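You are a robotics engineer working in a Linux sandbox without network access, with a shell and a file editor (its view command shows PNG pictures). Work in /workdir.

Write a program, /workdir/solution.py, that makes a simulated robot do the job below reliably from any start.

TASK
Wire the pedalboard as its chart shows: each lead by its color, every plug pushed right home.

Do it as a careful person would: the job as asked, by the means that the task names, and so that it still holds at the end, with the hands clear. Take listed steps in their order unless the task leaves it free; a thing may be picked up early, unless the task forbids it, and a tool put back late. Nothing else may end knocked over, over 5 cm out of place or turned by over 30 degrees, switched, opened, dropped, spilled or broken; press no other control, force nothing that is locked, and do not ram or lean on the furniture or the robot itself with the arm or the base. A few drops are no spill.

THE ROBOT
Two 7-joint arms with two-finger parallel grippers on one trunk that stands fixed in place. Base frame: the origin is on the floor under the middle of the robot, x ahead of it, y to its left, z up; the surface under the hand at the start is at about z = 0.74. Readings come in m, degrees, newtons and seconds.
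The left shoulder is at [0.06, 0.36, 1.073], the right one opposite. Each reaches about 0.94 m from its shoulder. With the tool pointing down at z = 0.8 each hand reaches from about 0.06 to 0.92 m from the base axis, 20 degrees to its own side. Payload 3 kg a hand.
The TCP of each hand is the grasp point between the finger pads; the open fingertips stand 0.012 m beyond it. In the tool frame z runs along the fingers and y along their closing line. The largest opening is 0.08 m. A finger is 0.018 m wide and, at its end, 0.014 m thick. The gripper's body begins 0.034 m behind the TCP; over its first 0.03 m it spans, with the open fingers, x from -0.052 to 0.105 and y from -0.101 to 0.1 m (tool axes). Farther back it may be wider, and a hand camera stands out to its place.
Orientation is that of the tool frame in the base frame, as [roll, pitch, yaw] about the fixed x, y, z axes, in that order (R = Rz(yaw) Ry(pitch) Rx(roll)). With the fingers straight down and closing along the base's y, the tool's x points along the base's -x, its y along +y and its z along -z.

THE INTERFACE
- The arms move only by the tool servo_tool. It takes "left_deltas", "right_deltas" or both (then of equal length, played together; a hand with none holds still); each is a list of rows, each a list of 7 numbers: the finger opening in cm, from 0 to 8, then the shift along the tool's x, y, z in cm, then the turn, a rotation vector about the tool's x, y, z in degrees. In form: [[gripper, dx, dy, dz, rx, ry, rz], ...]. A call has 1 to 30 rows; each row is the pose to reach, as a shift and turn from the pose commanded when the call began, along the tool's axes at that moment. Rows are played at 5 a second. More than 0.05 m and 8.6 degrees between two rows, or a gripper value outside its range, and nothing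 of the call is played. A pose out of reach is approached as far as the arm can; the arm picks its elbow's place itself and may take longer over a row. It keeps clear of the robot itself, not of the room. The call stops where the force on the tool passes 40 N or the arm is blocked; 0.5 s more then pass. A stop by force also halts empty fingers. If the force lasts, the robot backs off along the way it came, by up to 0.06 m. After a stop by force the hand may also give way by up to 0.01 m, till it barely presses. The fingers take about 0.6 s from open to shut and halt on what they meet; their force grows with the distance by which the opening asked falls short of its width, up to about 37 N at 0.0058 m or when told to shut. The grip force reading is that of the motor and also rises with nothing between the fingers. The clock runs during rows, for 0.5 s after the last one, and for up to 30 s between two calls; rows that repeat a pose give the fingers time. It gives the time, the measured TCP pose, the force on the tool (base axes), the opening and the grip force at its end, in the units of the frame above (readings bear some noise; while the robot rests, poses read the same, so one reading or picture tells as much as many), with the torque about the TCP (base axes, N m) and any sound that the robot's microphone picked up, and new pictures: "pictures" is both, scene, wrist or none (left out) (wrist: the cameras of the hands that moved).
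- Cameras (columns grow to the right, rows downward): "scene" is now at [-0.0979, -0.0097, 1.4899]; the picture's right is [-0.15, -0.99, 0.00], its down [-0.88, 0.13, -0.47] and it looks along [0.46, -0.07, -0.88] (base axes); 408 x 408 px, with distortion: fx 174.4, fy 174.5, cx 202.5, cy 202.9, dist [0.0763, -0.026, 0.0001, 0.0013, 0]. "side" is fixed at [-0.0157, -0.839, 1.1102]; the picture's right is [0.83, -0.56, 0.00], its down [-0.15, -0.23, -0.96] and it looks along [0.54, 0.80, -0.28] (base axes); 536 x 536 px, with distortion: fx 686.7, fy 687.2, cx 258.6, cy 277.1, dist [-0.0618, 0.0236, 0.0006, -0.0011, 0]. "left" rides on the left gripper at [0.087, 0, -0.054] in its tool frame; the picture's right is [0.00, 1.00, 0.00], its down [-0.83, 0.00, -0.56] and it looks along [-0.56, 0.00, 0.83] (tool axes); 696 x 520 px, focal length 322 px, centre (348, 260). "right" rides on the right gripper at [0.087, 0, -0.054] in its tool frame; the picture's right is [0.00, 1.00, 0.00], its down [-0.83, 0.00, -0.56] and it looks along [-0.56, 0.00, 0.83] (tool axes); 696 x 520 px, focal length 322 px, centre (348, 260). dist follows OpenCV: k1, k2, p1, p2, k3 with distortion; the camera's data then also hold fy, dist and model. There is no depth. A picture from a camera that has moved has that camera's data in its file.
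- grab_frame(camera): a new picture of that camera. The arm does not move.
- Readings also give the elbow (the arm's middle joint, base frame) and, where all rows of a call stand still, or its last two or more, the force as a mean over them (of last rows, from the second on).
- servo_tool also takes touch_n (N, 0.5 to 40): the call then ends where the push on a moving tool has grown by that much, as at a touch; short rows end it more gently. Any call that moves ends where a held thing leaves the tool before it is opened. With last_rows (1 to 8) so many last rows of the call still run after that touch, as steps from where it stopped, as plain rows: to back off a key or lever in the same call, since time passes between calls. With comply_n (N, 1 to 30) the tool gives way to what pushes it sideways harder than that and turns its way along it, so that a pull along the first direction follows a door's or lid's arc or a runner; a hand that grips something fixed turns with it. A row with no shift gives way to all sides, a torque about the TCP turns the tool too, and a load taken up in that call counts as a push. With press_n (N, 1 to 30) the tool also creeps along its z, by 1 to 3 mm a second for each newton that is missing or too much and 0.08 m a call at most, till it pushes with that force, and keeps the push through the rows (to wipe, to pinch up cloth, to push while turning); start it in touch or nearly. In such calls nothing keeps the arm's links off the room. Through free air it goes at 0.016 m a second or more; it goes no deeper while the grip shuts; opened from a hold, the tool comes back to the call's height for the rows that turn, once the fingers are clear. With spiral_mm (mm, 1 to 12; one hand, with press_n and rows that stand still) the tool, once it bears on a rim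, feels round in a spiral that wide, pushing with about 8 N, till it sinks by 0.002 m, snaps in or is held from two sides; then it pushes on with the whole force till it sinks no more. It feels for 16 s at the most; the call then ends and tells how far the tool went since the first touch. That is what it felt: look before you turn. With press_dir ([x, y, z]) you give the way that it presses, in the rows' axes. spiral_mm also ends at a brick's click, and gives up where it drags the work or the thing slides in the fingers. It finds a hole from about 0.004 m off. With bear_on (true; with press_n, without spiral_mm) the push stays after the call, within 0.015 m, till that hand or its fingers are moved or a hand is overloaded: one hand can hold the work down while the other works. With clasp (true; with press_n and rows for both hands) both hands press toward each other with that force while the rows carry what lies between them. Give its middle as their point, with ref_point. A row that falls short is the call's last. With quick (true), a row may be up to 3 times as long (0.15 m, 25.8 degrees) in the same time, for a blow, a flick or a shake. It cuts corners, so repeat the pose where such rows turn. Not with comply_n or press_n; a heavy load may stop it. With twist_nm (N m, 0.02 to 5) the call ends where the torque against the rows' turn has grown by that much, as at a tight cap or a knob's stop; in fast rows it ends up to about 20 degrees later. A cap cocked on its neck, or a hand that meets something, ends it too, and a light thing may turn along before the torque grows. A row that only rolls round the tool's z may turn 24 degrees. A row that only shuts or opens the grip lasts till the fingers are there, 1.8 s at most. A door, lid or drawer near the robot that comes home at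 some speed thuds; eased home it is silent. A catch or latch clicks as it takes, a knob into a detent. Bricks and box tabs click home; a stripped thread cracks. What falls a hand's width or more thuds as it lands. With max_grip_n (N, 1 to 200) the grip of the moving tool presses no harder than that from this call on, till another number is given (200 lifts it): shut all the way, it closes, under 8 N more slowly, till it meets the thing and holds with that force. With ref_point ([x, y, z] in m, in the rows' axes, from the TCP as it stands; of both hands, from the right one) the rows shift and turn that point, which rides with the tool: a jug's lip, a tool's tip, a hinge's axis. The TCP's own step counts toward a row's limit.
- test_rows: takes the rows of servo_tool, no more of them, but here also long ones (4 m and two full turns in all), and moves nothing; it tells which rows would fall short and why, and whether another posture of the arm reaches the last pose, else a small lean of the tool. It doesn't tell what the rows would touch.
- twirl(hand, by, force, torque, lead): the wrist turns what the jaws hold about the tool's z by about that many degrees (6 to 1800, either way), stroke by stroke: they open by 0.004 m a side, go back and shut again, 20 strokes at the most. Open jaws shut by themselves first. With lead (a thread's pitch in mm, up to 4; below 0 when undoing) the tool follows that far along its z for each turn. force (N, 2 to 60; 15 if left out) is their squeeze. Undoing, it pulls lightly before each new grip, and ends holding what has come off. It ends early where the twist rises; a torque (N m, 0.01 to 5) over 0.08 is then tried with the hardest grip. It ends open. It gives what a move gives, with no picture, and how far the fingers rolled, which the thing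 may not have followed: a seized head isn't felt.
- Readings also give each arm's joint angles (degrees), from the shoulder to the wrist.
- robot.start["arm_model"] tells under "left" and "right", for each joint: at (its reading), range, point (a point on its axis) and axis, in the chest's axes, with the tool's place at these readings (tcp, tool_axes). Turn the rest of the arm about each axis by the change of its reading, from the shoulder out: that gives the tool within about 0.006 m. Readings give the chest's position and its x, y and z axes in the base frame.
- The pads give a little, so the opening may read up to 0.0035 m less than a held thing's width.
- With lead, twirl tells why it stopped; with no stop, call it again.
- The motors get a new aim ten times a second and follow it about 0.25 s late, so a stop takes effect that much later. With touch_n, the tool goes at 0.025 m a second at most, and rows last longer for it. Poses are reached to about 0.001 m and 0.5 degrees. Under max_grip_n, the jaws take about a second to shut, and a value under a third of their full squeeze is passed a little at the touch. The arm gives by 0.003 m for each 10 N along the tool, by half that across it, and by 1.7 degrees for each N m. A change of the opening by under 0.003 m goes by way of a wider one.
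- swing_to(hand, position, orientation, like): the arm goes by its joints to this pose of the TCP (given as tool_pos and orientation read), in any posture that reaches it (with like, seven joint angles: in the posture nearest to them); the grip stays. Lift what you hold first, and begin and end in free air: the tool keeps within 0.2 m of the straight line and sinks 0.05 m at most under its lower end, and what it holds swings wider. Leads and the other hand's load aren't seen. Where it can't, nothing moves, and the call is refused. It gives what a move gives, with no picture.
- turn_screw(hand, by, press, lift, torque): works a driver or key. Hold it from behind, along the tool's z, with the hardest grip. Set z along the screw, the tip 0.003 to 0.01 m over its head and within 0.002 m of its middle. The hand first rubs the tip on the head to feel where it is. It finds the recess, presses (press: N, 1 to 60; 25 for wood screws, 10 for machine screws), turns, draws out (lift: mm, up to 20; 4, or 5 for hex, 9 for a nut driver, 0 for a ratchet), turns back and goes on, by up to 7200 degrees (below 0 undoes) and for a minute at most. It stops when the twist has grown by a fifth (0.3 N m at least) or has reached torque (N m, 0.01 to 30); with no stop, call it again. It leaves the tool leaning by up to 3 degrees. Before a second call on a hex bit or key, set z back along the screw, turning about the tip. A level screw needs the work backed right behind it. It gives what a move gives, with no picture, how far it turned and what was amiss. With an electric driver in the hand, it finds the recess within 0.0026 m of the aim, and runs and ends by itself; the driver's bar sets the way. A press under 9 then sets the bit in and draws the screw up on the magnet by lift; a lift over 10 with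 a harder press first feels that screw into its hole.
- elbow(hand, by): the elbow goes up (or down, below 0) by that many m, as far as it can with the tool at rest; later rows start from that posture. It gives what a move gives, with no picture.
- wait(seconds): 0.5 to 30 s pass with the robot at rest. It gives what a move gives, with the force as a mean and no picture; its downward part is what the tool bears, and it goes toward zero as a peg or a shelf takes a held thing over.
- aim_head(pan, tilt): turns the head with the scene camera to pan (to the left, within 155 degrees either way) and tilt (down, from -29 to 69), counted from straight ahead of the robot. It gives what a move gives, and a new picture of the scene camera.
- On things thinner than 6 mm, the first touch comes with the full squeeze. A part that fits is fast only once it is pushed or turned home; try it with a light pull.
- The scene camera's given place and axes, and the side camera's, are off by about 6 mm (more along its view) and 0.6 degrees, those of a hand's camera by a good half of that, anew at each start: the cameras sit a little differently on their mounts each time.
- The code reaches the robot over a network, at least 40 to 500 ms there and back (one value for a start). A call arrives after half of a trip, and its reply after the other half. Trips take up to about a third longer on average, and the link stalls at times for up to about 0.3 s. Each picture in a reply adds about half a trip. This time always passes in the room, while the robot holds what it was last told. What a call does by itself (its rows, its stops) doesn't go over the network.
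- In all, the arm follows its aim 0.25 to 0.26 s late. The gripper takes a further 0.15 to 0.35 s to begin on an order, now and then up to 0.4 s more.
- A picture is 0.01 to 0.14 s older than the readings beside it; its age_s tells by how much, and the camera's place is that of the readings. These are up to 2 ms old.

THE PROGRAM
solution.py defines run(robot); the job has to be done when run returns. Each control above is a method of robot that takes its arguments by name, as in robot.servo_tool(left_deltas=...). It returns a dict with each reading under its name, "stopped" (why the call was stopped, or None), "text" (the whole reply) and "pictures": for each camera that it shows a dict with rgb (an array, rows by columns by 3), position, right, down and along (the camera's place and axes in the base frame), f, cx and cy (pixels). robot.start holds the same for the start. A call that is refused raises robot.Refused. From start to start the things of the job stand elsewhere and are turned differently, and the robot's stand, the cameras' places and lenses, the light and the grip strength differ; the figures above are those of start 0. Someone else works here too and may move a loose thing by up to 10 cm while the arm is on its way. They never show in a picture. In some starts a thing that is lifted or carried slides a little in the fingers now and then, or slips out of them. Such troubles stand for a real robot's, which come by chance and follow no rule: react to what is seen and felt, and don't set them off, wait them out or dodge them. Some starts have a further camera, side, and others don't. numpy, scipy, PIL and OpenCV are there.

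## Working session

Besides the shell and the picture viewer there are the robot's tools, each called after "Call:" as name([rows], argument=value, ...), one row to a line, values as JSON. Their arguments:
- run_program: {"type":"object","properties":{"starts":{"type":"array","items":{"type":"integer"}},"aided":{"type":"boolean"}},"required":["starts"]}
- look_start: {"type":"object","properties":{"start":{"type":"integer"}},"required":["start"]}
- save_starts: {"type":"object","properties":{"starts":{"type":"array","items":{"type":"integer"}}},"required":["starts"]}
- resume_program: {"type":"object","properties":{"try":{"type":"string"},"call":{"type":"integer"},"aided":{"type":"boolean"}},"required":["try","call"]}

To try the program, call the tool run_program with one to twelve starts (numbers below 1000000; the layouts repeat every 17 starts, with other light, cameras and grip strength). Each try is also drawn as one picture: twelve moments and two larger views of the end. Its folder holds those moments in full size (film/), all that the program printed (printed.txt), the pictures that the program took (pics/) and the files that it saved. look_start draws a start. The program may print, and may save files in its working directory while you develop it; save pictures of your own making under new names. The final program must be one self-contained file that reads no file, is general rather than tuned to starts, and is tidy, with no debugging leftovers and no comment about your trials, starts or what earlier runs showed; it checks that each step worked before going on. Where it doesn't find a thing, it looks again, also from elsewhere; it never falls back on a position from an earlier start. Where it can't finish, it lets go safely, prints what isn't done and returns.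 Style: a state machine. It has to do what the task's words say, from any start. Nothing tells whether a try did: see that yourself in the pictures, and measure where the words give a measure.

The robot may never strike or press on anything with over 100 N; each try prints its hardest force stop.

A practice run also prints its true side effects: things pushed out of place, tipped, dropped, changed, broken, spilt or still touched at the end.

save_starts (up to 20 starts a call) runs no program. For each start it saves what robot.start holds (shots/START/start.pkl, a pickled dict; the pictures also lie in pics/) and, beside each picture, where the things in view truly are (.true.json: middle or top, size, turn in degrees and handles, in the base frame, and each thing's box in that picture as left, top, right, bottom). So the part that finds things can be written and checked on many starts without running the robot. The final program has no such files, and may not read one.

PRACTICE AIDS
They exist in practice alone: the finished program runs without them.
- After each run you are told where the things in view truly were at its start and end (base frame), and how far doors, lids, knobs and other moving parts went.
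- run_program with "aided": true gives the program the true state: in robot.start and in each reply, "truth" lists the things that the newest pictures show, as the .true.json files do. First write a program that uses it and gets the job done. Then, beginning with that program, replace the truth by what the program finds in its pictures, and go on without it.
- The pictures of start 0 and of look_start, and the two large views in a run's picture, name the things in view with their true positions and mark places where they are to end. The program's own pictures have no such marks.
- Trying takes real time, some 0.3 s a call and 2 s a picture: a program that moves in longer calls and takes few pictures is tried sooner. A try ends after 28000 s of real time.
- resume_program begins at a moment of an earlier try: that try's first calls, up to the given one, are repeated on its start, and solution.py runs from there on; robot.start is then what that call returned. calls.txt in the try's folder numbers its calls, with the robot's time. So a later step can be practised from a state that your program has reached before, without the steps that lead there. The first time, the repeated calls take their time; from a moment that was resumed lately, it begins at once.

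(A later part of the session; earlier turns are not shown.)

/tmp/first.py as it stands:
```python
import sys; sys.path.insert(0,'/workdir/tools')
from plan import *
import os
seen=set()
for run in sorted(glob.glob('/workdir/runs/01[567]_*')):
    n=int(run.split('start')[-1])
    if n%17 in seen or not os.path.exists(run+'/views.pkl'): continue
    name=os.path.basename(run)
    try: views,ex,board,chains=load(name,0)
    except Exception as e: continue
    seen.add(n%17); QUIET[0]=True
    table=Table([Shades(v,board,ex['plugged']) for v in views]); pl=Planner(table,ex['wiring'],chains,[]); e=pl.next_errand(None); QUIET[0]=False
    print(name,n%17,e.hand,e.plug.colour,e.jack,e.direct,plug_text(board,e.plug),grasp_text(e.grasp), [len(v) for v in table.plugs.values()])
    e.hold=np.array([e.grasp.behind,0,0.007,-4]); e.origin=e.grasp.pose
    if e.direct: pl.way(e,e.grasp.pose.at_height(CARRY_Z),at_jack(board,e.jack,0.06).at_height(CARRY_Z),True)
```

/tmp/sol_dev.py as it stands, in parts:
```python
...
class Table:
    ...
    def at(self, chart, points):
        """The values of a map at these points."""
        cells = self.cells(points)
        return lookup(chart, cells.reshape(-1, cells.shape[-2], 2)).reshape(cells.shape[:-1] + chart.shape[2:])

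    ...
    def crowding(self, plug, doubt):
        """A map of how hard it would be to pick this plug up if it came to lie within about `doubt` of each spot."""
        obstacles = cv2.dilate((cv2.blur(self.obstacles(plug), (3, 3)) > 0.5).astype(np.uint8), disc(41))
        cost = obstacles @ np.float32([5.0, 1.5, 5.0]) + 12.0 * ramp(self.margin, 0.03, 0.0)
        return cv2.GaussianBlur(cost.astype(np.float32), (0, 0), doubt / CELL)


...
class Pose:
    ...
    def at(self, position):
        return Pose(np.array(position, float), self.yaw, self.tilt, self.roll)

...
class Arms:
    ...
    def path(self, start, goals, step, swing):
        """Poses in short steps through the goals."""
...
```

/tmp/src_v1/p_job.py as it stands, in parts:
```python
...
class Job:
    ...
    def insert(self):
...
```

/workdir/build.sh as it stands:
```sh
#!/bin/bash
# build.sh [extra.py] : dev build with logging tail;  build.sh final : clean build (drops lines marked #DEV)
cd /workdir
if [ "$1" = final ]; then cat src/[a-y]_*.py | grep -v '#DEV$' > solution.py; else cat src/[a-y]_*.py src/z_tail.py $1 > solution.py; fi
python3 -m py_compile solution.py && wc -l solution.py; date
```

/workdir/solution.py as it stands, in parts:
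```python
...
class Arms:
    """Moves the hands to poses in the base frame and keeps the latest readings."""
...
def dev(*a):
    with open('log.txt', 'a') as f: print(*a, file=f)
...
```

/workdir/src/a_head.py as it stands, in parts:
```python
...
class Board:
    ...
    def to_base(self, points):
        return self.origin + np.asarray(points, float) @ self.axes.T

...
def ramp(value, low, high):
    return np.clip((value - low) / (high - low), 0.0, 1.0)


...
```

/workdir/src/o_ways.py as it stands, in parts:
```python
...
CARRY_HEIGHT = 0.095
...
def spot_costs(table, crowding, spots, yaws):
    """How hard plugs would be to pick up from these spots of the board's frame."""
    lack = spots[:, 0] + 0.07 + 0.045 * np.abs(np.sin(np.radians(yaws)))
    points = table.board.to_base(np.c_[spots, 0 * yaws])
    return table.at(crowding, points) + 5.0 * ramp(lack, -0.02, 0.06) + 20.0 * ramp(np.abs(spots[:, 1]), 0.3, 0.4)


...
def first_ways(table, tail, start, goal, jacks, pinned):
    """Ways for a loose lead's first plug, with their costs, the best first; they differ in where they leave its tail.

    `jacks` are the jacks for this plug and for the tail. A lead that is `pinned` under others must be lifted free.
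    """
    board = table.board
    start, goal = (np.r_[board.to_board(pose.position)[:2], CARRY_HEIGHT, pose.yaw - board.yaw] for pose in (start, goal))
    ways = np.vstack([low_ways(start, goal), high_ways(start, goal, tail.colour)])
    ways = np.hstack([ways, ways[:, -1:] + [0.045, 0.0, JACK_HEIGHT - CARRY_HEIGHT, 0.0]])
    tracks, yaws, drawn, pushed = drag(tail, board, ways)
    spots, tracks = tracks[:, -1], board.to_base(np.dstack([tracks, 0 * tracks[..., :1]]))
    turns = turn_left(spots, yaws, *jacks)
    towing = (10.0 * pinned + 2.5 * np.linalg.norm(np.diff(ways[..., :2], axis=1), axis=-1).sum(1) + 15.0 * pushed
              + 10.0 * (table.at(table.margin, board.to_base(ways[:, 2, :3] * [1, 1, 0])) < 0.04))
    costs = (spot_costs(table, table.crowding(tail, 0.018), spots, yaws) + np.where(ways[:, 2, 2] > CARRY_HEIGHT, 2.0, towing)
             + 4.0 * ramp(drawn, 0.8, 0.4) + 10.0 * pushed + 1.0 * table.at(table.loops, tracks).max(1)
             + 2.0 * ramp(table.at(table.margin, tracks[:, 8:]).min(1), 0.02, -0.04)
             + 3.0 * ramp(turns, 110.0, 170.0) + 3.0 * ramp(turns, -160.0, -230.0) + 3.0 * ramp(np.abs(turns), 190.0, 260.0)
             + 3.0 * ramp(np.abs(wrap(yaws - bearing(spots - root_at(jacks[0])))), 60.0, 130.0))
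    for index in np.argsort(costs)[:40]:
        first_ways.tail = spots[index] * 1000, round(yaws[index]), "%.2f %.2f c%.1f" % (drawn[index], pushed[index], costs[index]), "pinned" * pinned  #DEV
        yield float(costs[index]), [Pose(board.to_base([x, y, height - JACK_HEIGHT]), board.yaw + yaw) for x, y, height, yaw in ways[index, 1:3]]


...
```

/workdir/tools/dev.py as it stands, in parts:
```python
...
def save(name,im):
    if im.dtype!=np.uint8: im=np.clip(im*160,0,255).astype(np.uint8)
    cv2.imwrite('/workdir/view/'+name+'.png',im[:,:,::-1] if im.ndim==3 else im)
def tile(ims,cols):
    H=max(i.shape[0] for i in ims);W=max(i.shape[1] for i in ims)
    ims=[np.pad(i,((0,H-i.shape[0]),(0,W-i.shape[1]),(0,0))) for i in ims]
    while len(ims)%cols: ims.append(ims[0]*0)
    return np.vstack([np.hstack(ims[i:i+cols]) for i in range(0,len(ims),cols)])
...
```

```bash
cd /workdir; python3 - <<'E'
def sub(f,a,b,n=1):
    s=open(f).read(); assert s.count(a)==1,(f,a,s.count(a)); open(f,'w').write(s.replace(a,b))
f='src/o_ways.py'
s=open(f).read()
a=s.index('    towing = ('); b=s.index('             + 2.0 * ramp(table.at(table.margin, tracks')
s=s[:a]+'''    low = 10.0 * pinned + 20.0 * pushed + 10.0 * (table.at(table.margin, board.to_base(ways[:, 2, :3] * [1, 1, 0])) < 0.04)
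    costs = (spot_costs(table, table.crowding(tail, 0.018), spots, yaws) + np.where(ways[:, 2, 2] > CARRY_HEIGHT, 1.5, low)
             + 3.0 * np.linalg.norm(np.diff(tracks, axis=1), axis=-1).sum(1) + 5.0 * pushed
             + 4.0 * ramp(drawn, 0.8, 0.4) + 1.0 * table.at(table.loops, tracks).max(1)
'''+s[b:]
open(f,'w').write(s)
E
python3 /tmp/first.py | paste - - | sed 's/\[2, 2, 2, 2, 2, 2\]//; s/skew/sk/; s/tilt.*cost/c/'| cut -c1-200;  python3 tools/plan.py 016_start31:0 015_start10:0 015_start3:0
```

```text
015_start0 0 right green 11 True (d34 y-82 h6 yaw-79 p0 s1.00) [body sk-64 c3.5] 	   via [ -54.8 -138.6   95. ] tail [-215.8  -91.5] 131 0.98 0.00 c3.7 
015_start1 1 left green 10 True (d54 y285 h6 yaw78 p0 s0.99) [body sk58 c2.6] 	   via [-160.  -250.   265.8] tail [-217.4 -249.4] -134 0.91 0.07 c2.5 
015_start10 10 left green 11 True (d58 y199 h6 yaw85 p0 s0.97) [body sk64 c2.9] 	   via [-110.   -70.   265.8] tail [-216.   -91.8] 132 0.91 0.08 c10.9 
015_start11 11 right green 11 True (d107 y-8 h6 yaw-87 p0 s0.98) [body sk0 c2.0] 	   via [-160. -240.   95.] tail [-215.8  -91.5] 118 0.97 0.00 c2.8 
015_start2 2 left green 10 True (d68 y260 h6 yaw87 p0 s0.97) [body sk64 c2.6] 	   via [-160.  -280.   265.8] tail [-215.8 -251.5] -133 0.91 0.07 c2.8 
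015_start3 3 left green 11 True (d65 y308 h6 yaw86 p0 s0.95) [body sk-12 c0.5] 	   via [-160.   -40.   265.8] tail [-215.8  -91.5] 133 0.91 0.06 c7.7 
015_start4 4 left green 10 True (d115 y66 h6 yaw-91 p0 s1.00) [body sk0 c0.0] 	   via [ -85.  -190.   265.8] tail [-216.  -251.2] -133 0.89 0.12 c4.9 
015_start5 5 right green 10 True (d55 y-23 h5 yaw-92 p0 s1.00) [body sk-64 c3.2] 	   via [-160.  -220.   265.8] tail [-230.1 -230.2] -144 0.91 0.08 c2.8 
015_start7 7 left green 11 True (d114 y212 h6 yaw94 p0 s0.99) [body sk0 c0.0] 	   via [-160.   -40.   265.8] tail [-215.8  -91.5] 133 0.91 0.06 c7.2 
015_start8 8 right green 10 True (d63 y247 h6 yaw83 p0 s0.99) [body sk64 c2.6] 	   via [-160.  -310.   265.8] tail [-215.8 -251.5] -133 0.91 0.06 c3.3 
016_start23 6 right green 11 False (d47 y23 h6 yaw-90 p0 s1.00) [rake sk0 c0.3] [2, 2, 2, 2, 2, 2]
   via [-160.  -280.   265.8] tail [-215.8 -251.5] -133 0.91 0.07 c6.8 	016_start29 12 left green 10 True (d67 y225 h6 yaw87 p0 s0.98) [body sk64 c2.6] 
   via [-160.  -250.   265.8] tail [-217.4 -249.4] -134 0.91 0.07 c3.8 	016_start30 13 right green 10 True (d121 y268 h6 yaw94 p0 s0.99) [body sk0 c0.0] 
   via [-110.  -280.   265.8] tail [-216.  -251.2] -133 0.91 0.08 c4.3 	016_start31 14 left red 12 True (d69 y-289 h6 yaw-73 p0 s0.99) [body sk34 c1.6] 
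   via [-110.   230.   448.8] tail [-159.9  109.5] 96 0.79 0.00 c3.0 	016_start32 15 left green 10 True (d66 y260 h7 yaw85 p0 s0.99) [body sk64 c2.6] 
   via [-160.  -310.   265.8] tail [-215.8 -251.5] -133 0.91 0.06 c5.9 	016_start33 16 left green 10 True (d108 y193 h6 yaw94 p0 s0.99) [body sk0 c0.5] 
   via [-160.  -280.   265.8] tail [-215.8 -251.5] -133 0.91 0.07 c5.0 	
   order ['red', 'green', 'purple', 'blue', 'white', 'orange']
   red 6 (d79 y117 h6 yaw76 p0 s1.00) 3.7 [body skew43 tilt4 open44 behind-0 z14 cost1.8]
   red 12 (d79 y117 h6 yaw76 p0 s1.00) 3.0 [body skew43 tilt4 open44 behind-0 z14 cost1.8]
   red 6 (d69 y-289 h6 yaw-73 p0 s0.99) 3.7 [body skew34 tilt4 open39 behind1 z14 cost1.6]
   red 12 (d69 y-289 h6 yaw-73 p0 s0.99) 3.0 [body skew34 tilt4 open39 behind1 z14 cost1.6]
016_start31:0 0.7 0.8 0.7 ('left', 'red', 12, np.True_, '(d69 y-289 h6 yaw-73 p0 s0.99)', '[body skew34 tilt4 open39 behind1 z14 cost1.6]')
   via [-110.   230.   448.8] tail [-159.9  109.5] 96 0.79 0.00 c3.0 
   order ['green', 'purple', 'red', 'blue', 'white', 'orange']
   green 10 (d73 y-34 h6 yaw-94 p0 s0.99) 11.4 [body skew-64 tilt4 open71 behind-3 z17 cost5.0]
   green 11 (d73 y-34 h6 yaw-94 p0 s0.99) 9.1 [body skew-64 tilt4 open71 behind-3 z17 cost5.0]
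   green 10 (d58 y199 h6 yaw85 p0 s0.97) 11.4 [body skew64 tilt14 open71 behind-3 z15 cost2.9]
   green 11 (d58 y199 h6 yaw85 p0 s0.97) 10.9 [body skew64 tilt14 open71 behind-3 z15 cost2.9]
015_start10:0 0.6 0.6 0.8 ('left', 'green', 11, np.True_, '(d58 y199 h6 yaw85 p0 s0.97)', '[body skew64 tilt14 open71 behind-3 z15 cost2.9]')
   via [-110.   -70.   265.8] tail [-216.   -91.8] 132 0.91 0.08 c10.9 
   order ['green', 'purple', 'red', 'blue', 'white', 'orange']
   green 10 (d76 y75 h6 yaw-92 p0 s1.00) 9.5 [body skew-64 tilt4 open71 behind-3 z17 cost4.1]
   green 11 (d76 y75 h6 yaw-92 p0 s1.00) 6.2 [body skew-64 tilt4 open71 behind-3 z17 cost4.1]
   green 10 (d65 y308 h6 yaw86 p0 s0.95) 9.5 [body skew-12 tilt4 open32 behind2 z14 cost0.5]
   green 11 (d65 y308 h6 yaw86 p0 s0.95) 7.7 [body skew-12 tilt4 open32 behind2 z14 cost0.5]
015_start3:0 0.7 0.8 0.8 ('left', 'green', 11, np.True_, '(d65 y308 h6 yaw86 p0 s0.95)', '[body skew-12 tilt4 open32 behind2 z14 cost0.5]')
   via [-160.   -40.   265.8] tail [-215.8  -91.5] 133 0.91 0.06 c7.7 
```

View /workdir/view/a.png

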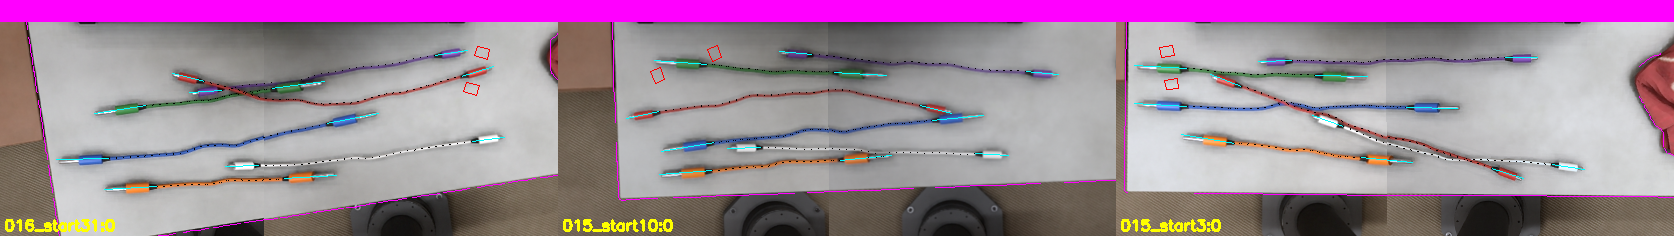

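```bash
cd /workdir
cat > /tmp/exp.py <<'E'
MOST_SURVEYS = 30
_mv = Arms.move
def _split(self, hand, *goals, **kw):
    high = [i for i, g in enumerate(goals) if g.position[2] > 0.98]
    if _sys._getframe(1).f_code.co_name == 'convey' and high:
        if not _mv(self, hand, *goals[:high[-1] + 1], **kw): return False
        for cam in ('side', 'scene'):
            try:
                self.robot.grab_frame(camera=cam); dev('   hang picture', cam); break
            except Exception: pass
        goals = goals[high[-1] + 1:]
    return _mv(self, hand, *goals, **kw)
Arms.move = _split
E
./build.sh /tmp/exp.py; python3 -c "import ast;ast.parse(open('solution.py').read())"; python3 -m pyflakes solution.py 2>/dev/null | head; pgrep -af memlog | head -2; free -m
```

```text
2101 solution.py
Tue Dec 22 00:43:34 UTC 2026
               total        used        free      shared  buff/cache   available
Mem:            3987         406        2783          13        1062        3580
Swap:              0           0           0
```

Call:
run_program(starts=[43,44,48,49,50,36,40,37,46,38])

```text
start 43: the program ran to its end; ended at 1166 s after 384 calls; force stops 0; side effects: none; picture: runs/018_start43/film.png
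truly, at the start (base frame, m): orange lead middle [0.403, 0.149, 0.744]; orange plug middle [0.42, 0.273, 0.747], turned -9.0 degrees; orange plug middle [0.39, 0.025, 0.747], turned 175.0 degrees; white lead middle [0.418, -0.074, 0.743]; white plug middle [0.446, 0.094, 0.745], turned 167.0 degrees; white plug middle [0.415, -0.245, 0.745], turned 3.0 degrees; blue lead middle [0.457, 0.105, 0.743]; blue plug middle [0.457, 0.295, 0.747], turned 36.0 degrees; blue plug middle [0.457, -0.084, 0.747], turned 150.0 degrees; red lead middle [0.492, -0.076, 0.743]; red plug middle [0.49, 0.131, 0.745], turned 180.0 degrees; red plug middle [0.496, -0.282, 0.745], turned 2.0 degrees; green lead middle [0.517, 0.155, 0.744]; green plug middle [0.518, 0.28, 0.747], turned 179.0 degrees; green plug middle [0.518, 0.031, 0.747], turned 1.0 degrees; purple lead middle [0.53, -0.028, 0.743]
truly, at the end (base frame, m): orange lead middle [0.545, 0.26, 0.779]; orange plug middle [0.619, 0.231, 0.786], turned 83.0 degrees; orange plug middle [0.623, 0.276, 0.786], turned -100.0 degrees; white lead middle [0.516, 0.128, 0.771]; white plug middle [0.608, 0.2, 0.786], turned -91.0 degrees; white plug middle [0.594, 0.046, 0.786], turned -103.0 degrees; blue lead middle [0.508, 0.093, 0.768]; blue plug middle [0.613, 0.169, 0.786], turned -95.0 degrees; blue plug middle [0.596, -0.004, 0.786], turned -96.0 degrees; red lead middle [0.497, -0.018, 0.759]; red plug middle [0.597, 0.084, 0.786], turned -94.0 degrees; red plug middle [0.576, -0.14, 0.786], turned 87.0 degrees; green lead middle [0.512, -0.083, 0.778]; green plug middle [0.59, -0.065, 0.786], turned 80.0 degrees; green plug middle [0.586, -0.11, 0.786], turned 86.0 degrees; purple lead middle [0.512, 0.05, 0.763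]
The pedalboard is wired as its chart shows.

start 44: the program ran to its end; ended at 1069 s after 364 calls; force stops 1, the hardest at 40 N; side effects: none; picture: runs/018_start44/film.png
truly, at the start (base frame, m): orange lead middle [0.438, 0.213, 0.744]; orange plug middle [0.431, 0.337, 0.747], turned 4.0 degrees; orange plug middle [0.443, 0.089, 0.747], turned -178.0 degrees; white lead middle [0.452, 0.081, 0.743]; white plug middle [0.464, 0.252, 0.745], turned 177.0 degrees; white plug middle [0.441, -0.09, 0.745], turned -3.0 degrees; blue lead middle [0.482, 0.144, 0.743]; blue plug middle [0.469, 0.333, 0.747], turned 23.0 degrees; blue plug middle [0.494, -0.045, 0.747], turned 173.0 degrees; red lead middle [0.53, 0.189, 0.743]; red plug middle [0.515, 0.394, 0.745], turned -175.0 degrees; red plug middle [0.508, -0.014, 0.745], turned -12.0 degrees; green lead middle [0.572, 0.215, 0.744]; green plug middle [0.586, 0.339, 0.747], turned 173.0 degrees; green plug middle [0.561, 0.091, 0.747], turned -4.0 degrees; purple lead middle [0.572, 0.005, 0.743]
truly, at the end (base frame, m): orange lead middle [0.56, 0.302, 0.78]; orange plug middle [0.637, 0.323, 0.786], turned -93.0 degrees; orange plug middle [0.635, 0.278, 0.786], turned -93.0 degrees; white lead middle [0.538, 0.171, 0.772]; white plug middle [0.626, 0.247, 0.786], turned -90.0 degrees; white plug middle [0.62, 0.091, 0.786], turned 88.0 degrees; blue lead middle [0.532, 0.133, 0.769]; blue plug middle [0.632, 0.216, 0.786], turned -89.0 degrees; blue plug middle [0.626, 0.042, 0.786], turned -93.0 degrees; red lead middle [0.527, 0.023, 0.759]; red plug middle [0.613, -0.096, 0.786], turned -88.0 degrees; red plug middle [0.622, 0.129, 0.786], turned 89.0 degrees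; green lead middle [0.552, -0.022, 0.779]; green plug middle [0.623, -0.02, 0.786], turned -91.0 degrees; green plug middle [0.622, -0.065, 0.786], turned 89.0 degrees; purple lead middle [0.559, 0.051, 0.777]
The pedalboard is wired as its chart shows.

start 48: the program ran to its end; ended at 1155 s after 368 calls; force stops 0; side effects: none; picture: runs/018_start48/film.png
truly, at the start (base frame, m): orange lead middle [0.41, 0.2, 0.744]; orange plug middle [0.421, 0.324, 0.747], turned -5.0 degrees; orange plug middle [0.399, 0.076, 0.747], turned 176.0 degrees; white lead middle [0.415, -0.009, 0.743]; white plug middle [0.428, 0.162, 0.745], turned 171.0 degrees; white plug middle [0.413, -0.18, 0.745], turned 0.0 degrees; blue lead middle [0.463, 0.193, 0.744]; blue plug middle [0.47, 0.382, 0.747], turned -5.0 degrees; blue plug middle [0.47, 0.004, 0.747], turned -177.0 degrees; red lead middle [0.509, 0.025, 0.744]; red plug middle [0.561, 0.221, 0.747], turned -176.0 degrees; red plug middle [0.508, -0.179, 0.745], turned 8.0 degrees; green lead middle [0.528, 0.197, 0.744]; green plug middle [0.532, 0.322, 0.747], turned 178.0 degrees; green plug middle [0.527, 0.073, 0.747], turned 0.0 degrees; purple lead middle [0.538, 0.024, 0.743]
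truly, at the end (base frame, m): orange lead middle [0.566, 0.274, 0.779]; orange plug middle [0.638, 0.241, 0.786], turned 79.0 degrees; orange plug middle [0.645, 0.286, 0.786], turned -100.0 degrees; white lead middle [0.53, 0.145, 0.771]; white plug middle [0.626, 0.211, 0.786], turned -95.0 degrees; white plug middle [0.602, 0.057, 0.786], turned -104.0 degrees; blue lead middle [0.518, 0.109, 0.768]; blue plug middle [0.601, 0.008, 0.786], turned 4.0 degrees; blue plug middle [0.628, 0.18, 0.786], turned 84.0 degrees; red lead middle [0.502, -0.001, 0.758]; red plug middle [0.608, 0.095, 0.786], turned -96.0 degrees; red plug middle [0.574, -0.127, 0.786], turned 85.0 degrees; green lead middle [0.514, -0.066, 0.779]; green plug middle [0.593, -0.053, 0.786], turned 80.0 degrees; green plug middle [0.586, -0.098, 0.786], turned 82.0 degrees; purple lead middle [0.52, 0.07, 0.766]
The pedalboard is wired as its chart shows.

start 49: the program ran to its end; ended at 1499 s after 473 calls; force stops 0; side effects: none; picture: runs/018_start49/film.png
truly, at the start (base frame, m): orange lead middle [0.36, 0.169, 0.744]; orange plug middle [0.364, 0.294, 0.747], turned -1.0 degrees; orange plug middle [0.354, 0.045, 0.747], turned 177.0 degrees; white lead middle [0.378, -0.017, 0.743]; white plug middle [0.385, 0.154, 0.745], turned 177.0 degrees; white plug middle [0.373, -0.189, 0.745], turned -1.0 degrees; blue lead middle [0.407, 0.105, 0.743]; blue plug middle [0.407, 0.295, 0.747], turned 148.0 degrees; blue plug middle [0.407, -0.084, 0.747], turned 129.0 degrees; red lead middle [0.441, 0.119, 0.743]; red plug middle [0.44, 0.325, 0.745], turned 179.0 degrees; red plug middle [0.443, -0.087, 0.745], turned 2.0 degrees; green lead middle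 [0.468, 0.192, 0.744]; green plug middle [0.476, 0.317, 0.747], turned 176.0 degrees; green plug middle [0.462, 0.068, 0.747], turned -2.0 degrees; purple lead middle [0.492, -0.029, 0.743]
truly, at the end (base frame, m): orange lead middle [0.459, 0.218, 0.78]; orange plug middle [0.536, 0.197, 0.786], turned 90.0 degrees; orange plug middle [0.535, 0.242, 0.786], turned -65.0 degrees; white lead middle [0.444, 0.085, 0.77]; white plug middle [0.528, 0.165, 0.786], turned -87.0 degrees; white plug middle [0.53, 0.009, 0.786], turned -91.0 degrees; blue lead middle [0.44, 0.047, 0.767]; blue plug middle [0.536, 0.134, 0.786], turned -88.0 degrees; blue plug middle [0.537, -0.039, 0.786], turned -115.0 degrees; red lead middle [0.438, -0.063, 0.761]; red plug middle [0.529, 0.047, 0.786], turned -88.0 degrees; red plug middle [0.531, -0.177, 0.786], turned -92.0 degrees; green lead middle [0.461, -0.127, 0.781]; green plug middle [0.538, -0.101, 0.786], turned -85.0 degrees; green plug middle [0.538, -0.147, 0.786], turned -91.0 degrees; purple lead middle [0.447, 0.006, 0.765]
The pedalboard is wired as its chart shows.

start 50: the program ran to its end; ended at 1199 s after 349 calls; force stops 0; side effects: orange lead a on the floor; orange lead b on the floor; green lead a on the floor; green lead b on the floor; picture: runs/018_start50/film.png
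truly, at the start (base frame, m): orange lead middle [0.448, 0.085, 0.744]; orange plug middle [0.443, 0.21, 0.747], turned 2.0 degrees; orange plug middle [0.45, -0.039, 0.747], turned -179.0 degrees; white lead middle [0.472, -0.087, 0.743]; white plug middle [0.463, 0.084, 0.745], turned -178.0 degrees; white plug middle [0.483, -0.258, 0.745], turned 4.0 degrees; blue lead middle [0.522, 0.089, 0.743]; blue plug middle [0.522, 0.279, 0.747], turned 139.0 degrees; blue plug middle [0.521, -0.1, 0.747], turned 134.0 degrees; red lead middle [0.61, 0.073, 0.743]; red plug middle [0.611, 0.279, 0.745], turned 179.0 degrees; red plug middle [0.61, -0.133, 0.745], turned 1.0 degrees; green lead middle [0.566, 0.061, 0.744]; green plug middle [0.567, 0.185, 0.747], turned 179.0 degrees; green plug middle [0.567, -0.064, 0.747], turned 1.0 degrees; purple lead middle [0.585, -0.061, 0.743]
truly, at the end (base frame, m): orange lead middle [0.309, 0.196, 0.005]; orange plug middle [0.194, 0.174, 0.033], turned -4.0 degrees; orange plug middle [0.429, 0.23, 0.007], turned 105.0 degrees; white lead middle [0.568, 0.02, 0.77]; white plug middle [0.657, 0.095, 0.786], turned -93.0 degrees; white plug middle [0.647, -0.061, 0.786], turned 87.0 degrees; blue lead middle [0.56, -0.018, 0.767]; blue plug middle [0.651, -0.11, 0.786], turned -82.0 degrees; blue plug middle [0.662, 0.063, 0.786], turned 89.0 degrees; red lead middle [0.551, -0.128, 0.761]; red plug middle [0.65, -0.023, 0.786], turned 84.0 degrees; red plug middle [0.636, -0.248, 0.786], turned 89.0 degrees; green lead middle [0.302, -0.324, 0.004]; green plug middle [0.182, -0.294, 0.007], turned -96.0 degrees; green plug middle [0.421, -0.361, 0.007], turned 71.0 degrees; purple lead middle [0.565, -0.057, 0.764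]
Not done: the orange lead's plug is not in the jack fuzz out.
Not done: the orange lead's plug is not in the jack tremolo in.
Not done: the green lead's plug is not in the jack chorus out.
Not done: the green lead's plug is not in the jack delay in.

start 36: the program ran to its end; ended at 1254 s after 373 calls; force stops 0; side effects: none; picture: runs/018_start36/film.png
truly, at the start (base frame, m): orange lead middle [0.421, 0.204, 0.744]; orange plug middle [0.42, 0.328, 0.747], turned 1.0 degrees; orange plug middle [0.421, 0.079, 0.747], turned 179.0 degrees; white lead middle [0.488, -0.001, 0.743]; white plug middle [0.477, 0.17, 0.745], turned -177.0 degrees; white plug middle [0.5, -0.172, 0.745], turned 5.0 degrees; blue lead middle [0.53, 0.124, 0.744]; blue plug middle [0.499, 0.311, 0.747], turned 10.0 degrees; blue plug middle [0.56, -0.063, 0.747], turned -172.0 degrees; red lead middle [0.57, -0.034, 0.743]; red plug middle [0.539, 0.17, 0.745], turned -172.0 degrees; red plug middle [0.604, -0.237, 0.745], turned 4.0 degrees; green lead middle [0.567, 0.156, 0.744]; green plug middle [0.568, 0.281, 0.747], turned 179.0 degrees; green plug middle [0.567, 0.032, 0.747], turned 0.0 degrees; purple lead middle [0.55, 0.023, 0.747]
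truly, at the end (base frame, m): orange lead middle [0.558, 0.182, 0.78]; orange plug middle [0.632, 0.21, 0.786], turned -88.0 degrees; orange plug middle [0.635, 0.165, 0.786], turned -90.0 degrees; white lead middle [0.55, 0.05, 0.77]; white plug middle [0.629, 0.134, 0.786], turned -84.0 degrees; white plug middle [0.638, -0.022, 0.786], turned 96.0 degrees; blue lead middle [0.548, 0.011, 0.765]; blue plug middle [0.638, 0.103, 0.786], turned -82.0 degrees; blue plug middle [0.648, -0.07, 0.786], turned -88.0 degrees; red lead middle [0.549, -0.097, 0.765]; red plug middle [0.636, 0.016, 0.786], turned 92.0 degrees; red plug middle [0.649, -0.209, 0.786], turned -103.0 degrees; green lead middle [0.578, -0.162, 0.778]; green plug middle [0.652, -0.132, 0.786], turned 91.0 degrees; green plug middle [0.654, -0.178, 0.786], turned 96.0 degrees; purple lead middle [0.558, -0.029, 0.762]
The pedalboard is wired as its chart shows.

start 40: the program ran to its end; ended at 1140 s after 364 calls; force stops 0; side effects: none; picture: runs/018_start40/film.png
truly, at the start (base frame, m): orange lead middle [0.352, 0.072, 0.745]; orange plug middle [0.353, 0.197, 0.747], turned 179.0 degrees; orange plug middle [0.367, -0.051, 0.747], turned 7.0 degrees; white lead middle [0.337, -0.089, 0.743]; white plug middle [0.322, 0.081, 0.745], turned -176.0 degrees; white plug middle [0.355, -0.26, 0.745], turned 6.0 degrees; blue lead middle [0.4, 0.066, 0.743]; blue plug middle [0.392, 0.255, 0.747], turned 141.0 degrees; blue plug middle [0.409, -0.123, 0.747], turned 137.0 degrees; red lead middle [0.464, 0.063, 0.743]; red plug middle [0.456, 0.269, 0.745], turned -179.0 degrees; red plug middle [0.474, -0.143, 0.745], turned 4.0 degrees; green lead middle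 [0.506, 0.127, 0.744]; green plug middle [0.502, 0.251, 0.747], turned -178.0 degrees; green plug middle [0.513, 0.003, 0.747], turned 3.0 degrees; purple lead middle [0.489, -0.086, 0.743]
truly, at the end (base frame, m): orange lead middle [0.466, 0.154, 0.78]; orange plug middle [0.539, 0.185, 0.786], turned 87.0 degrees; orange plug middle [0.544, 0.139, 0.786], turned -87.0 degrees; white lead middle [0.461, 0.023, 0.773]; white plug middle [0.539, 0.108, 0.786], turned -76.0 degrees; white plug middle [0.553, -0.047, 0.786], turned -86.0 degrees; blue lead middle [0.459, -0.018, 0.769]; blue plug middle [0.564, -0.096, 0.786], turned -79.0 degrees; blue plug middle [0.549, 0.078, 0.786], turned 97.0 degrees; red lead middle [0.468, -0.129, 0.761]; red plug middle [0.549, -0.01, 0.786], turned 93.0 degrees; red plug middle [0.569, -0.234, 0.786], turned -86.0 degrees; green lead middle [0.496, -0.183, 0.787]; green plug middle [0.57, -0.157, 0.786], turned 95.0 degrees; green plug middle [0.574, -0.202, 0.786], turned 95.0 degrees; purple lead middle [0.472, -0.055, 0.763]
The pedalboard is wired as its chart shows.

start 37: the program ran to its end; ended at 1239 s after 392 calls; force stops 0; side effects: none; picture: runs/018_start37/film.png
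truly, at the start (base frame, m): orange lead middle [0.359, 0.192, 0.744]; orange plug middle [0.372, 0.316, 0.747], turned -5.0 degrees; orange plug middle [0.347, 0.068, 0.747], turned 176.0 degrees; white lead middle [0.358, -0.016, 0.743]; white plug middle [0.4, 0.148, 0.746], turned 161.0 degrees; white plug middle [0.34, -0.186, 0.745], turned -7.0 degrees; blue lead middle [0.42, 0.191, 0.743]; blue plug middle [0.42, 0.381, 0.747], turned 119.0 degrees; blue plug middle [0.421, 0.002, 0.747], turned 80.0 degrees; red lead middle [0.391, 0.095, 0.744]; red plug middle [0.455, 0.291, 0.746], turned 162.0 degrees; red plug middle [0.329, -0.101, 0.746], turned -21.0 degrees; green lead middle [0.467, 0.257, 0.744]; green plug middle [0.473, 0.381, 0.747], turned 177.0 degrees; green plug middle [0.463, 0.132, 0.747], turned -1.0 degrees; purple lead middle [0.487, 0.051, 0.743]
truly, at the end (base frame, m): orange lead middle [0.457, 0.238, 0.779]; orange plug middle [0.533, 0.216, 0.786], turned -85.0 degrees; orange plug middle [0.532, 0.261, 0.786], turned -90.0 degrees; white lead middle [0.441, 0.105, 0.773]; white plug middle [0.526, 0.184, 0.786], turned 74.0 degrees; white plug middle [0.528, 0.029, 0.786], turned -91.0 degrees; blue lead middle [0.437, 0.066, 0.769]; blue plug middle [0.535, -0.02, 0.786], turned 82.0 degrees; blue plug middle [0.534, 0.154, 0.786], turned 91.0 degrees; red lead middle [0.436, -0.047, 0.761]; red plug middle [0.527, 0.067, 0.786], turned 90.0 degrees; red plug middle [0.529, -0.158, 0.786], turned 93.0 degrees; green lead middle [0.46, -0.102, 0.78]; green plug middle [0.536, -0.127, 0.786], turned 90.0 degrees; green plug middle [0.536, -0.082, 0.786], turned 90.0 degrees; purple lead middle [0.447, 0.028, 0.762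]
The pedalboard is wired as its chart shows.

start 46: the program ran to its end; ended at 1116 s after 388 calls; force stops 0; side effects: none; picture: runs/018_start46/film.png
truly, at the start (base frame, m): orange lead middle [0.386, 0.096, 0.744]; orange plug middle [0.381, 0.221, 0.747], turned 3.0 degrees; orange plug middle [0.39, -0.028, 0.747], turned -179.0 degrees; white lead middle [0.465, -0.141, 0.744]; white plug middle [0.43, 0.026, 0.745], turned -173.0 degrees; white plug middle [0.484, -0.31, 0.745], turned -2.0 degrees; blue lead middle [0.446, 0.087, 0.744]; blue plug middle [0.452, 0.276, 0.747], turned 173.0 degrees; blue plug middle [0.438, -0.102, 0.747], turned -11.0 degrees; red lead middle [0.468, -0.061, 0.743]; red plug middle [0.49, 0.144, 0.745], turned 171.0 degrees; red plug middle [0.438, -0.264, 0.745], turned -8.0 degrees; green lead middle [0.522, 0.117, 0.744]; green plug middle [0.523, 0.242, 0.747], turned 180.0 degrees; green plug middle [0.518, -0.007, 0.747], turned -3.0 degrees; purple lead middle [0.532, -0.068, 0.743]
truly, at the end (base frame, m): orange lead middle [0.511, 0.177, 0.781]; orange plug middle [0.585, 0.205, 0.786], turned 102.0 degrees; orange plug middle [0.589, 0.16, 0.786], turned -87.0 degrees; white lead middle [0.502, 0.045, 0.77]; white plug middle [0.583, 0.128, 0.786], turned 94.0 degrees; white plug middle [0.591, -0.027, 0.786], turned 93.0 degrees; blue lead middle [0.499, 0.007, 0.768]; blue plug middle [0.592, 0.098, 0.786], turned -75.0 degrees; blue plug middle [0.6, -0.075, 0.786], turned -90.0 degrees; red lead middle [0.501, -0.107, 0.767]; red plug middle [0.589, 0.011, 0.786], turned -89.0 degrees; red plug middle [0.601, -0.214, 0.786], turned -87.0 degrees; green lead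 middle [0.53, -0.168, 0.779]; green plug middle [0.604, -0.137, 0.786], turned -86.0 degrees; green plug middle [0.607, -0.183, 0.786], turned -88.0 degrees; purple lead middle [0.511, -0.033, 0.762]
The pedalboard is wired as its chart shows.

start 38: the program ran to its end; ended at 1166 s after 395 calls; force stops 0; side effects: none; picture: runs/018_start38/film.png
truly, at the start (base frame, m): orange lead middle [0.379, -0.006, 0.744]; orange plug middle [0.382, 0.119, 0.747], turned -1.0 degrees; orange plug middle [0.375, -0.13, 0.747], turned 177.0 degrees; white lead middle [0.419, -0.117, 0.743]; white plug middle [0.431, 0.054, 0.745], turned 175.0 degrees; white plug middle [0.408, -0.287, 0.745], turned -3.0 degrees; blue lead middle [0.453, 0.011, 0.743]; blue plug middle [0.443, 0.2, 0.747], turned 131.0 degrees; blue plug middle [0.462, -0.178, 0.747], turned 151.0 degrees; red lead middle [0.541, -0.006, 0.743]; red plug middle [0.569, 0.198, 0.745], turned 171.0 degrees; red plug middle [0.515, -0.211, 0.745], turned -6.0 degrees; green lead middle [0.506, 0.101, 0.744]; green plug middle [0.51, 0.225, 0.747], turned 178.0 degrees; green plug middle [0.504, -0.024, 0.747], turned -1.0 degrees; purple lead middle [0.578, -0.161, 0.743]
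truly, at the end (base frame, m): orange lead middle [0.539, 0.093, 0.779]; orange plug middle [0.614, 0.071, 0.786], turned -86.0 degrees; orange plug middle [0.614, 0.116, 0.786], turned -91.0 degrees; white lead middle [0.52, -0.039, 0.773]; white plug middle [0.607, 0.039, 0.786], turned -80.0 degrees; white plug middle [0.605, -0.116, 0.786], turned -94.0 degrees; blue lead middle [0.515, -0.078, 0.77]; blue plug middle [0.612, -0.165, 0.786], turned 86.0 degrees; blue plug middle [0.614, 0.009, 0.786], turned 90.0 degrees; red lead middle [0.513, -0.187, 0.761]; red plug middle [0.604, -0.303, 0.786], turned 85.0 degrees; red plug middle [0.606, -0.078, 0.786], turned 93.0 degrees; green lead middle [0.535, -0.246, 0.782]; green plug middle [0.612, -0.227, 0.786], turned -88.0 degrees; green plug middle [0.611, -0.272, 0.786], turned 92.0 degrees; purple lead middle [0.524, -0.118, 0.763]
The pedalboard is wired as its chart shows.
```

```bash
cd /workdir; ./build.sh final; cp solution.py best_018.py; cat > tools/b.sh <<'E'
#!/bin/bash
python3 /workdir/tools/brief.py $1 | sed 's/ fit\[body/ f[/; s/skew/sk/g; s/tilt/t/g; s/open/o/g; s/behind/b/g; s/cost/c/g; s/ f\[[^]]*\]//; s/ h[567]//; s/ p0//; s/INDIRECT/IND/; s/ h([^)]*)[.0-9]*//g; s/ spiral [^]]*\]/ sp/; s/ t4 o[0-9]* b-*[0-9]*//; s/body //' | cut -c1-${2:-260}
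E
chmod +x tools/b.sh; tools/b.sh 018_start50; grep -n "via\|hang" runs/018_start50/log.txt; python3 tools/maps.py 018_start50 0-330 3 1.6
```

```text
2009 solution.py
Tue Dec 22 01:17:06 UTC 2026
##### 018_start50
 68: L green 10 (d108 y194 yaw93 s0.98) [sk0 z14 c0.5] shut 12.3 GIVE_UP_JACK LAY_DOWN place [-150. -300.] -90.0 1.7
 196: L red 6 (d70 y303 yaw93 s0.99) [sk0 z13 c0.4] shut 9.8 P10/19*
 319: R red 12 (d203 y-157 yaw-90 s1.00) [sk0 z13 c0.6] down True [0.4 0.9 1.1] [0.8 0. 0.7] shut 9.7 P10/24*
 396: L purple 9 (d79 y131 yaw92 s1.00) [sk58 z14 c2.5] !! move failed in move _split stopped in row 1 (left hand): the held thing left the tool; the commanded pose is now the measured one {'left': array([0 shut 9.8 sp snap P9/21
 503: L purple 5 (d132 y149 yaw88 s0.93) [sk0 z16 c2.5] shut 9.4 LAY_DOWN place [-110. 120.] 30.0 0.9
 563: L purple 5 (d111 y125 yaw45 s1.00) [sk0 z13 c0.0] shut 10.0 P8/29*
 637: L blue 8 (d159 y287 yaw96 s0.99) [sk0 z13 c0.0] shut 12.2 P31/21*
 747: R blue 4 (d197 y124 yaw80 s1.00) [sk0 z13 c0.8] shut 12.4 P31/18*
 830: R white 7 (d166 y-247 yaw-84 s0.99) [sk0 z14 c0.0] shut 9.6 P10/18*
 948: L white 3 (d174 y218 yaw98 s0.92) [sk0 z14 c0.0] down True [-0.1 0. -0.6] [0.3 0.2 -0.5] shut 9.7 sp snap P10/15
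 1028: R orange 1 (d233 y211 yaw95 s1.00) [sk0 z13 c0.0] shut 12.4 GIVE_UP_JACK LAY_DOWN place [-130. 225.] 50.0 0.7
 seats{9: None, 8: None, 4: None, 3: None}
 seats{9: None, 8: None, 4: None, 3: None}
 end 1189
26:   via [-160.  -250.   265.8] tail [-222.3 -251.4] -133 0.91 0.08 c5.8 
27:   hang picture side
68:   via [-160.  -190.   448.8] tail [-203.8 -161.6] -123 0.58 0.02 c5.0 
69:   hang picture side
128:   via [-85.  230.  378.8] tail [-137.8  143. ] 97 0.83 0.00 c3.0 pinned
129:   hang picture side
208:   via [-85.  200.  395.8] tail [-161.9  193.9] 95 0.90 0.08 c2.4 pinned
209:   hang picture side
267:   via [-135.   230.   378.8] tail [-175.2  163. ] 110 0.75 0.00 c2.4 
268:   hang picture side
327:   via [-160.    50.   265.8] tail [-222.3   91.6] -133 0.91 0.06 c2.9 pinned
328:   hang picture side
```

View /workdir/view/a.png

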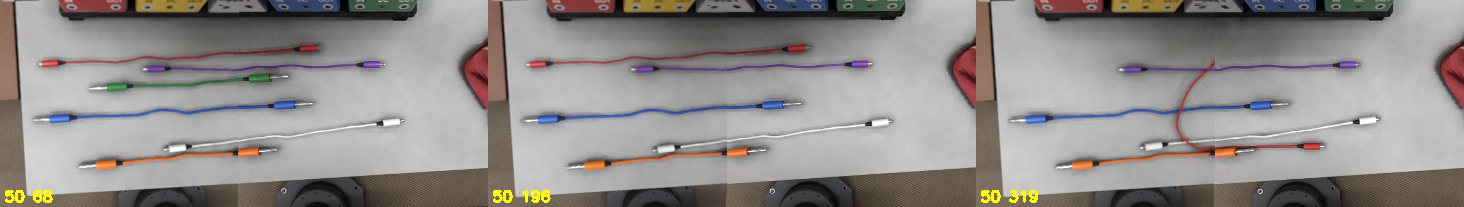

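```bash
cd /workdir; sed -n 14,45p runs/018_start50/log.txt | cut -c1-200; sed -n 318,345p runs/018_start50/log.txt | cut -c1-200; grep -n -A6 "held thing left" runs/018_start50/log.txt | cut -c1-200; python3 - <<'E'
import sys; sys.path.insert(0,'/workdir/tools')
from dev import *
fs=sorted(glob.glob('/workdir/runs/018_start50/pics/*side.png')); print(fs)
ims=[cv2.imread(f)[:,:,::-1] for f in fs][-6:]
save('a',tile(ims,3))
E
```

```text
   green 11 (d108 y194 h6 yaw93 p0 s0.98) 6.3 [body skew0 tilt4 open27 behind2 z14 cost0.5]
== approach t=68
  >> left green 10 True (d108 y194 h6 yaw93 p0 s0.98) [body skew0 tilt4 open27 behind2 z14 cost0.5]
== measure_plug t=78
   fit (d107 y194 h7 yaw93 p-1 s1.00) [body skew0 tilt3 open27 behind2 z13 cost0.5]
== take t=82
   down False [ 0.2 -0.5 -0.3] [-0.2 -0.1 -0.3]
   shut 12.3 [ 2.   0.   6.5 -4. ] [ 0.2  0.2 -0.1]
== lift t=99
   lifted True 12.3 over 0.00 [-0.1 -0.1 -0.3]
   hold [ 1.8  0.1  6.9 -4.3] 0.86
== carry t=103
   via [-160.  -250.   265.8] tail [-222.3 -251.4] -133 0.91 0.08 c5.8 
   hang picture side
   conveyed True 12.3 [ 0.4 -0.4 -0.4]
== line_up t=141
   jacks [[7, 10, 13]] 0.12 [ 0.3 -0.1  0. ] -0.19
   hold [ 1.9  0.   6.6 -3.4] 0.89
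== enter t=144
== line_up t=148
   jacks [[7, 10, 13]] 0.13 [ 0.4 -0.1 -0.1] -0.08
   hold [ 1.8  0.   6.6 -3.4] 0.93
== enter t=151
== line_up t=155
   jacks [[7, 10, 13]] 0.28 [ 0.2  0.1 -0. ] -0.05
   hold [ 1.8  0.   6.6 -3.4] 0.95
== enter t=157
== line_up t=162
   jacks [[7, 10, 13]] 0.32 [-0.4 -0.1  0.1] 0.01
== give_up_jack t=164
== lay_down t=167
   place [-150. -300.] -90.0 1.7
== measure_plug t=1038
   fit (d232 y211 h7 yaw95 p-2 s1.00) [body skew0 tilt2 open27 behind2 z14 cost0.0]
== take t=1042
   down False [ 0.1 -0.   0. ] [-0.8  0.3  0.5]
   shut 12.4 [ 2.   0.   6.7 -4. ] [-0.  -0.1  0. ]
== lift t=1057
   lifted True 12.4 over 0.00 [-0.   0.3 -0.2]
   hold [ 2.3 -0.1  6.8 -2.5] 0.93
== carry t=1062
   via [-160.    50.   265.8] tail [-222.3   91.6] -133 0.91 0.06 c2.9 pinned
   hang picture side
   conveyed True 12.4 [-0.1  0.1 -1.1]
== line_up t=1089
   jacks [[1]] 0.01 [0.9 0.1 0. ] -0.02
   hold [ 2.3 -0.1  6.8 -2.4] 0.89
== enter t=1092
== line_up t=1096
   jacks [[1]] 0.01 [-1.1  0.  -0. ] 0.03
   hold [ 2.2 -0.1  6.8 -2.4] 0.91
== enter t=1099
== line_up t=1103
   jacks [[1]] 0.01 [1.1 0.  0. ] -0.03
   hold [ 2.3 -0.1  6.8 -2.4] 0.91
== enter t=1105
== line_up t=1109
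   jacks [[1]] 0.01 [-0.9  0.1 -0. ] 0.02
== give_up_jack t=1111
== lay_down t=1114
122:   !! move failed in move _split stopped in row 1 (left hand): the held thing left the tool; the commanded pose is now the measured one {'left': array([ 0.8, -0.6, -0.1, -0. ,  0.1, -0.1])} {'left
123-   shut 9.8 [ 2.9  0.   8.5 -4.1] [-0.7 -0.3 -0.2]
124-== lift t=423
125-   lifted True 9.8 over 0.00 [-0.1 -0.1 -0.2]
126-   hold [ 5.2  0.   9.1 -3.8] 0.80
127-== carry t=428
128-   via [-85.  230.  378.8] tail [-137.8  143. ] 97 0.83 0.00 c3.0 pinned
['/workdir/runs/018_start50/pics/000_side.png', '/workdir/runs/018_start50/pics/053_side.png', '/workdir/runs/018_start50/pics/093_side.png', '/workdir/runs/018_start50/pics/153_side.png', '/workdir/runs/018_start50/pics/238_side.png', '/workdir/runs/018_start50/pics/299_side.png', '/workdir/runs/018_start50/pics/357_side.png']
```

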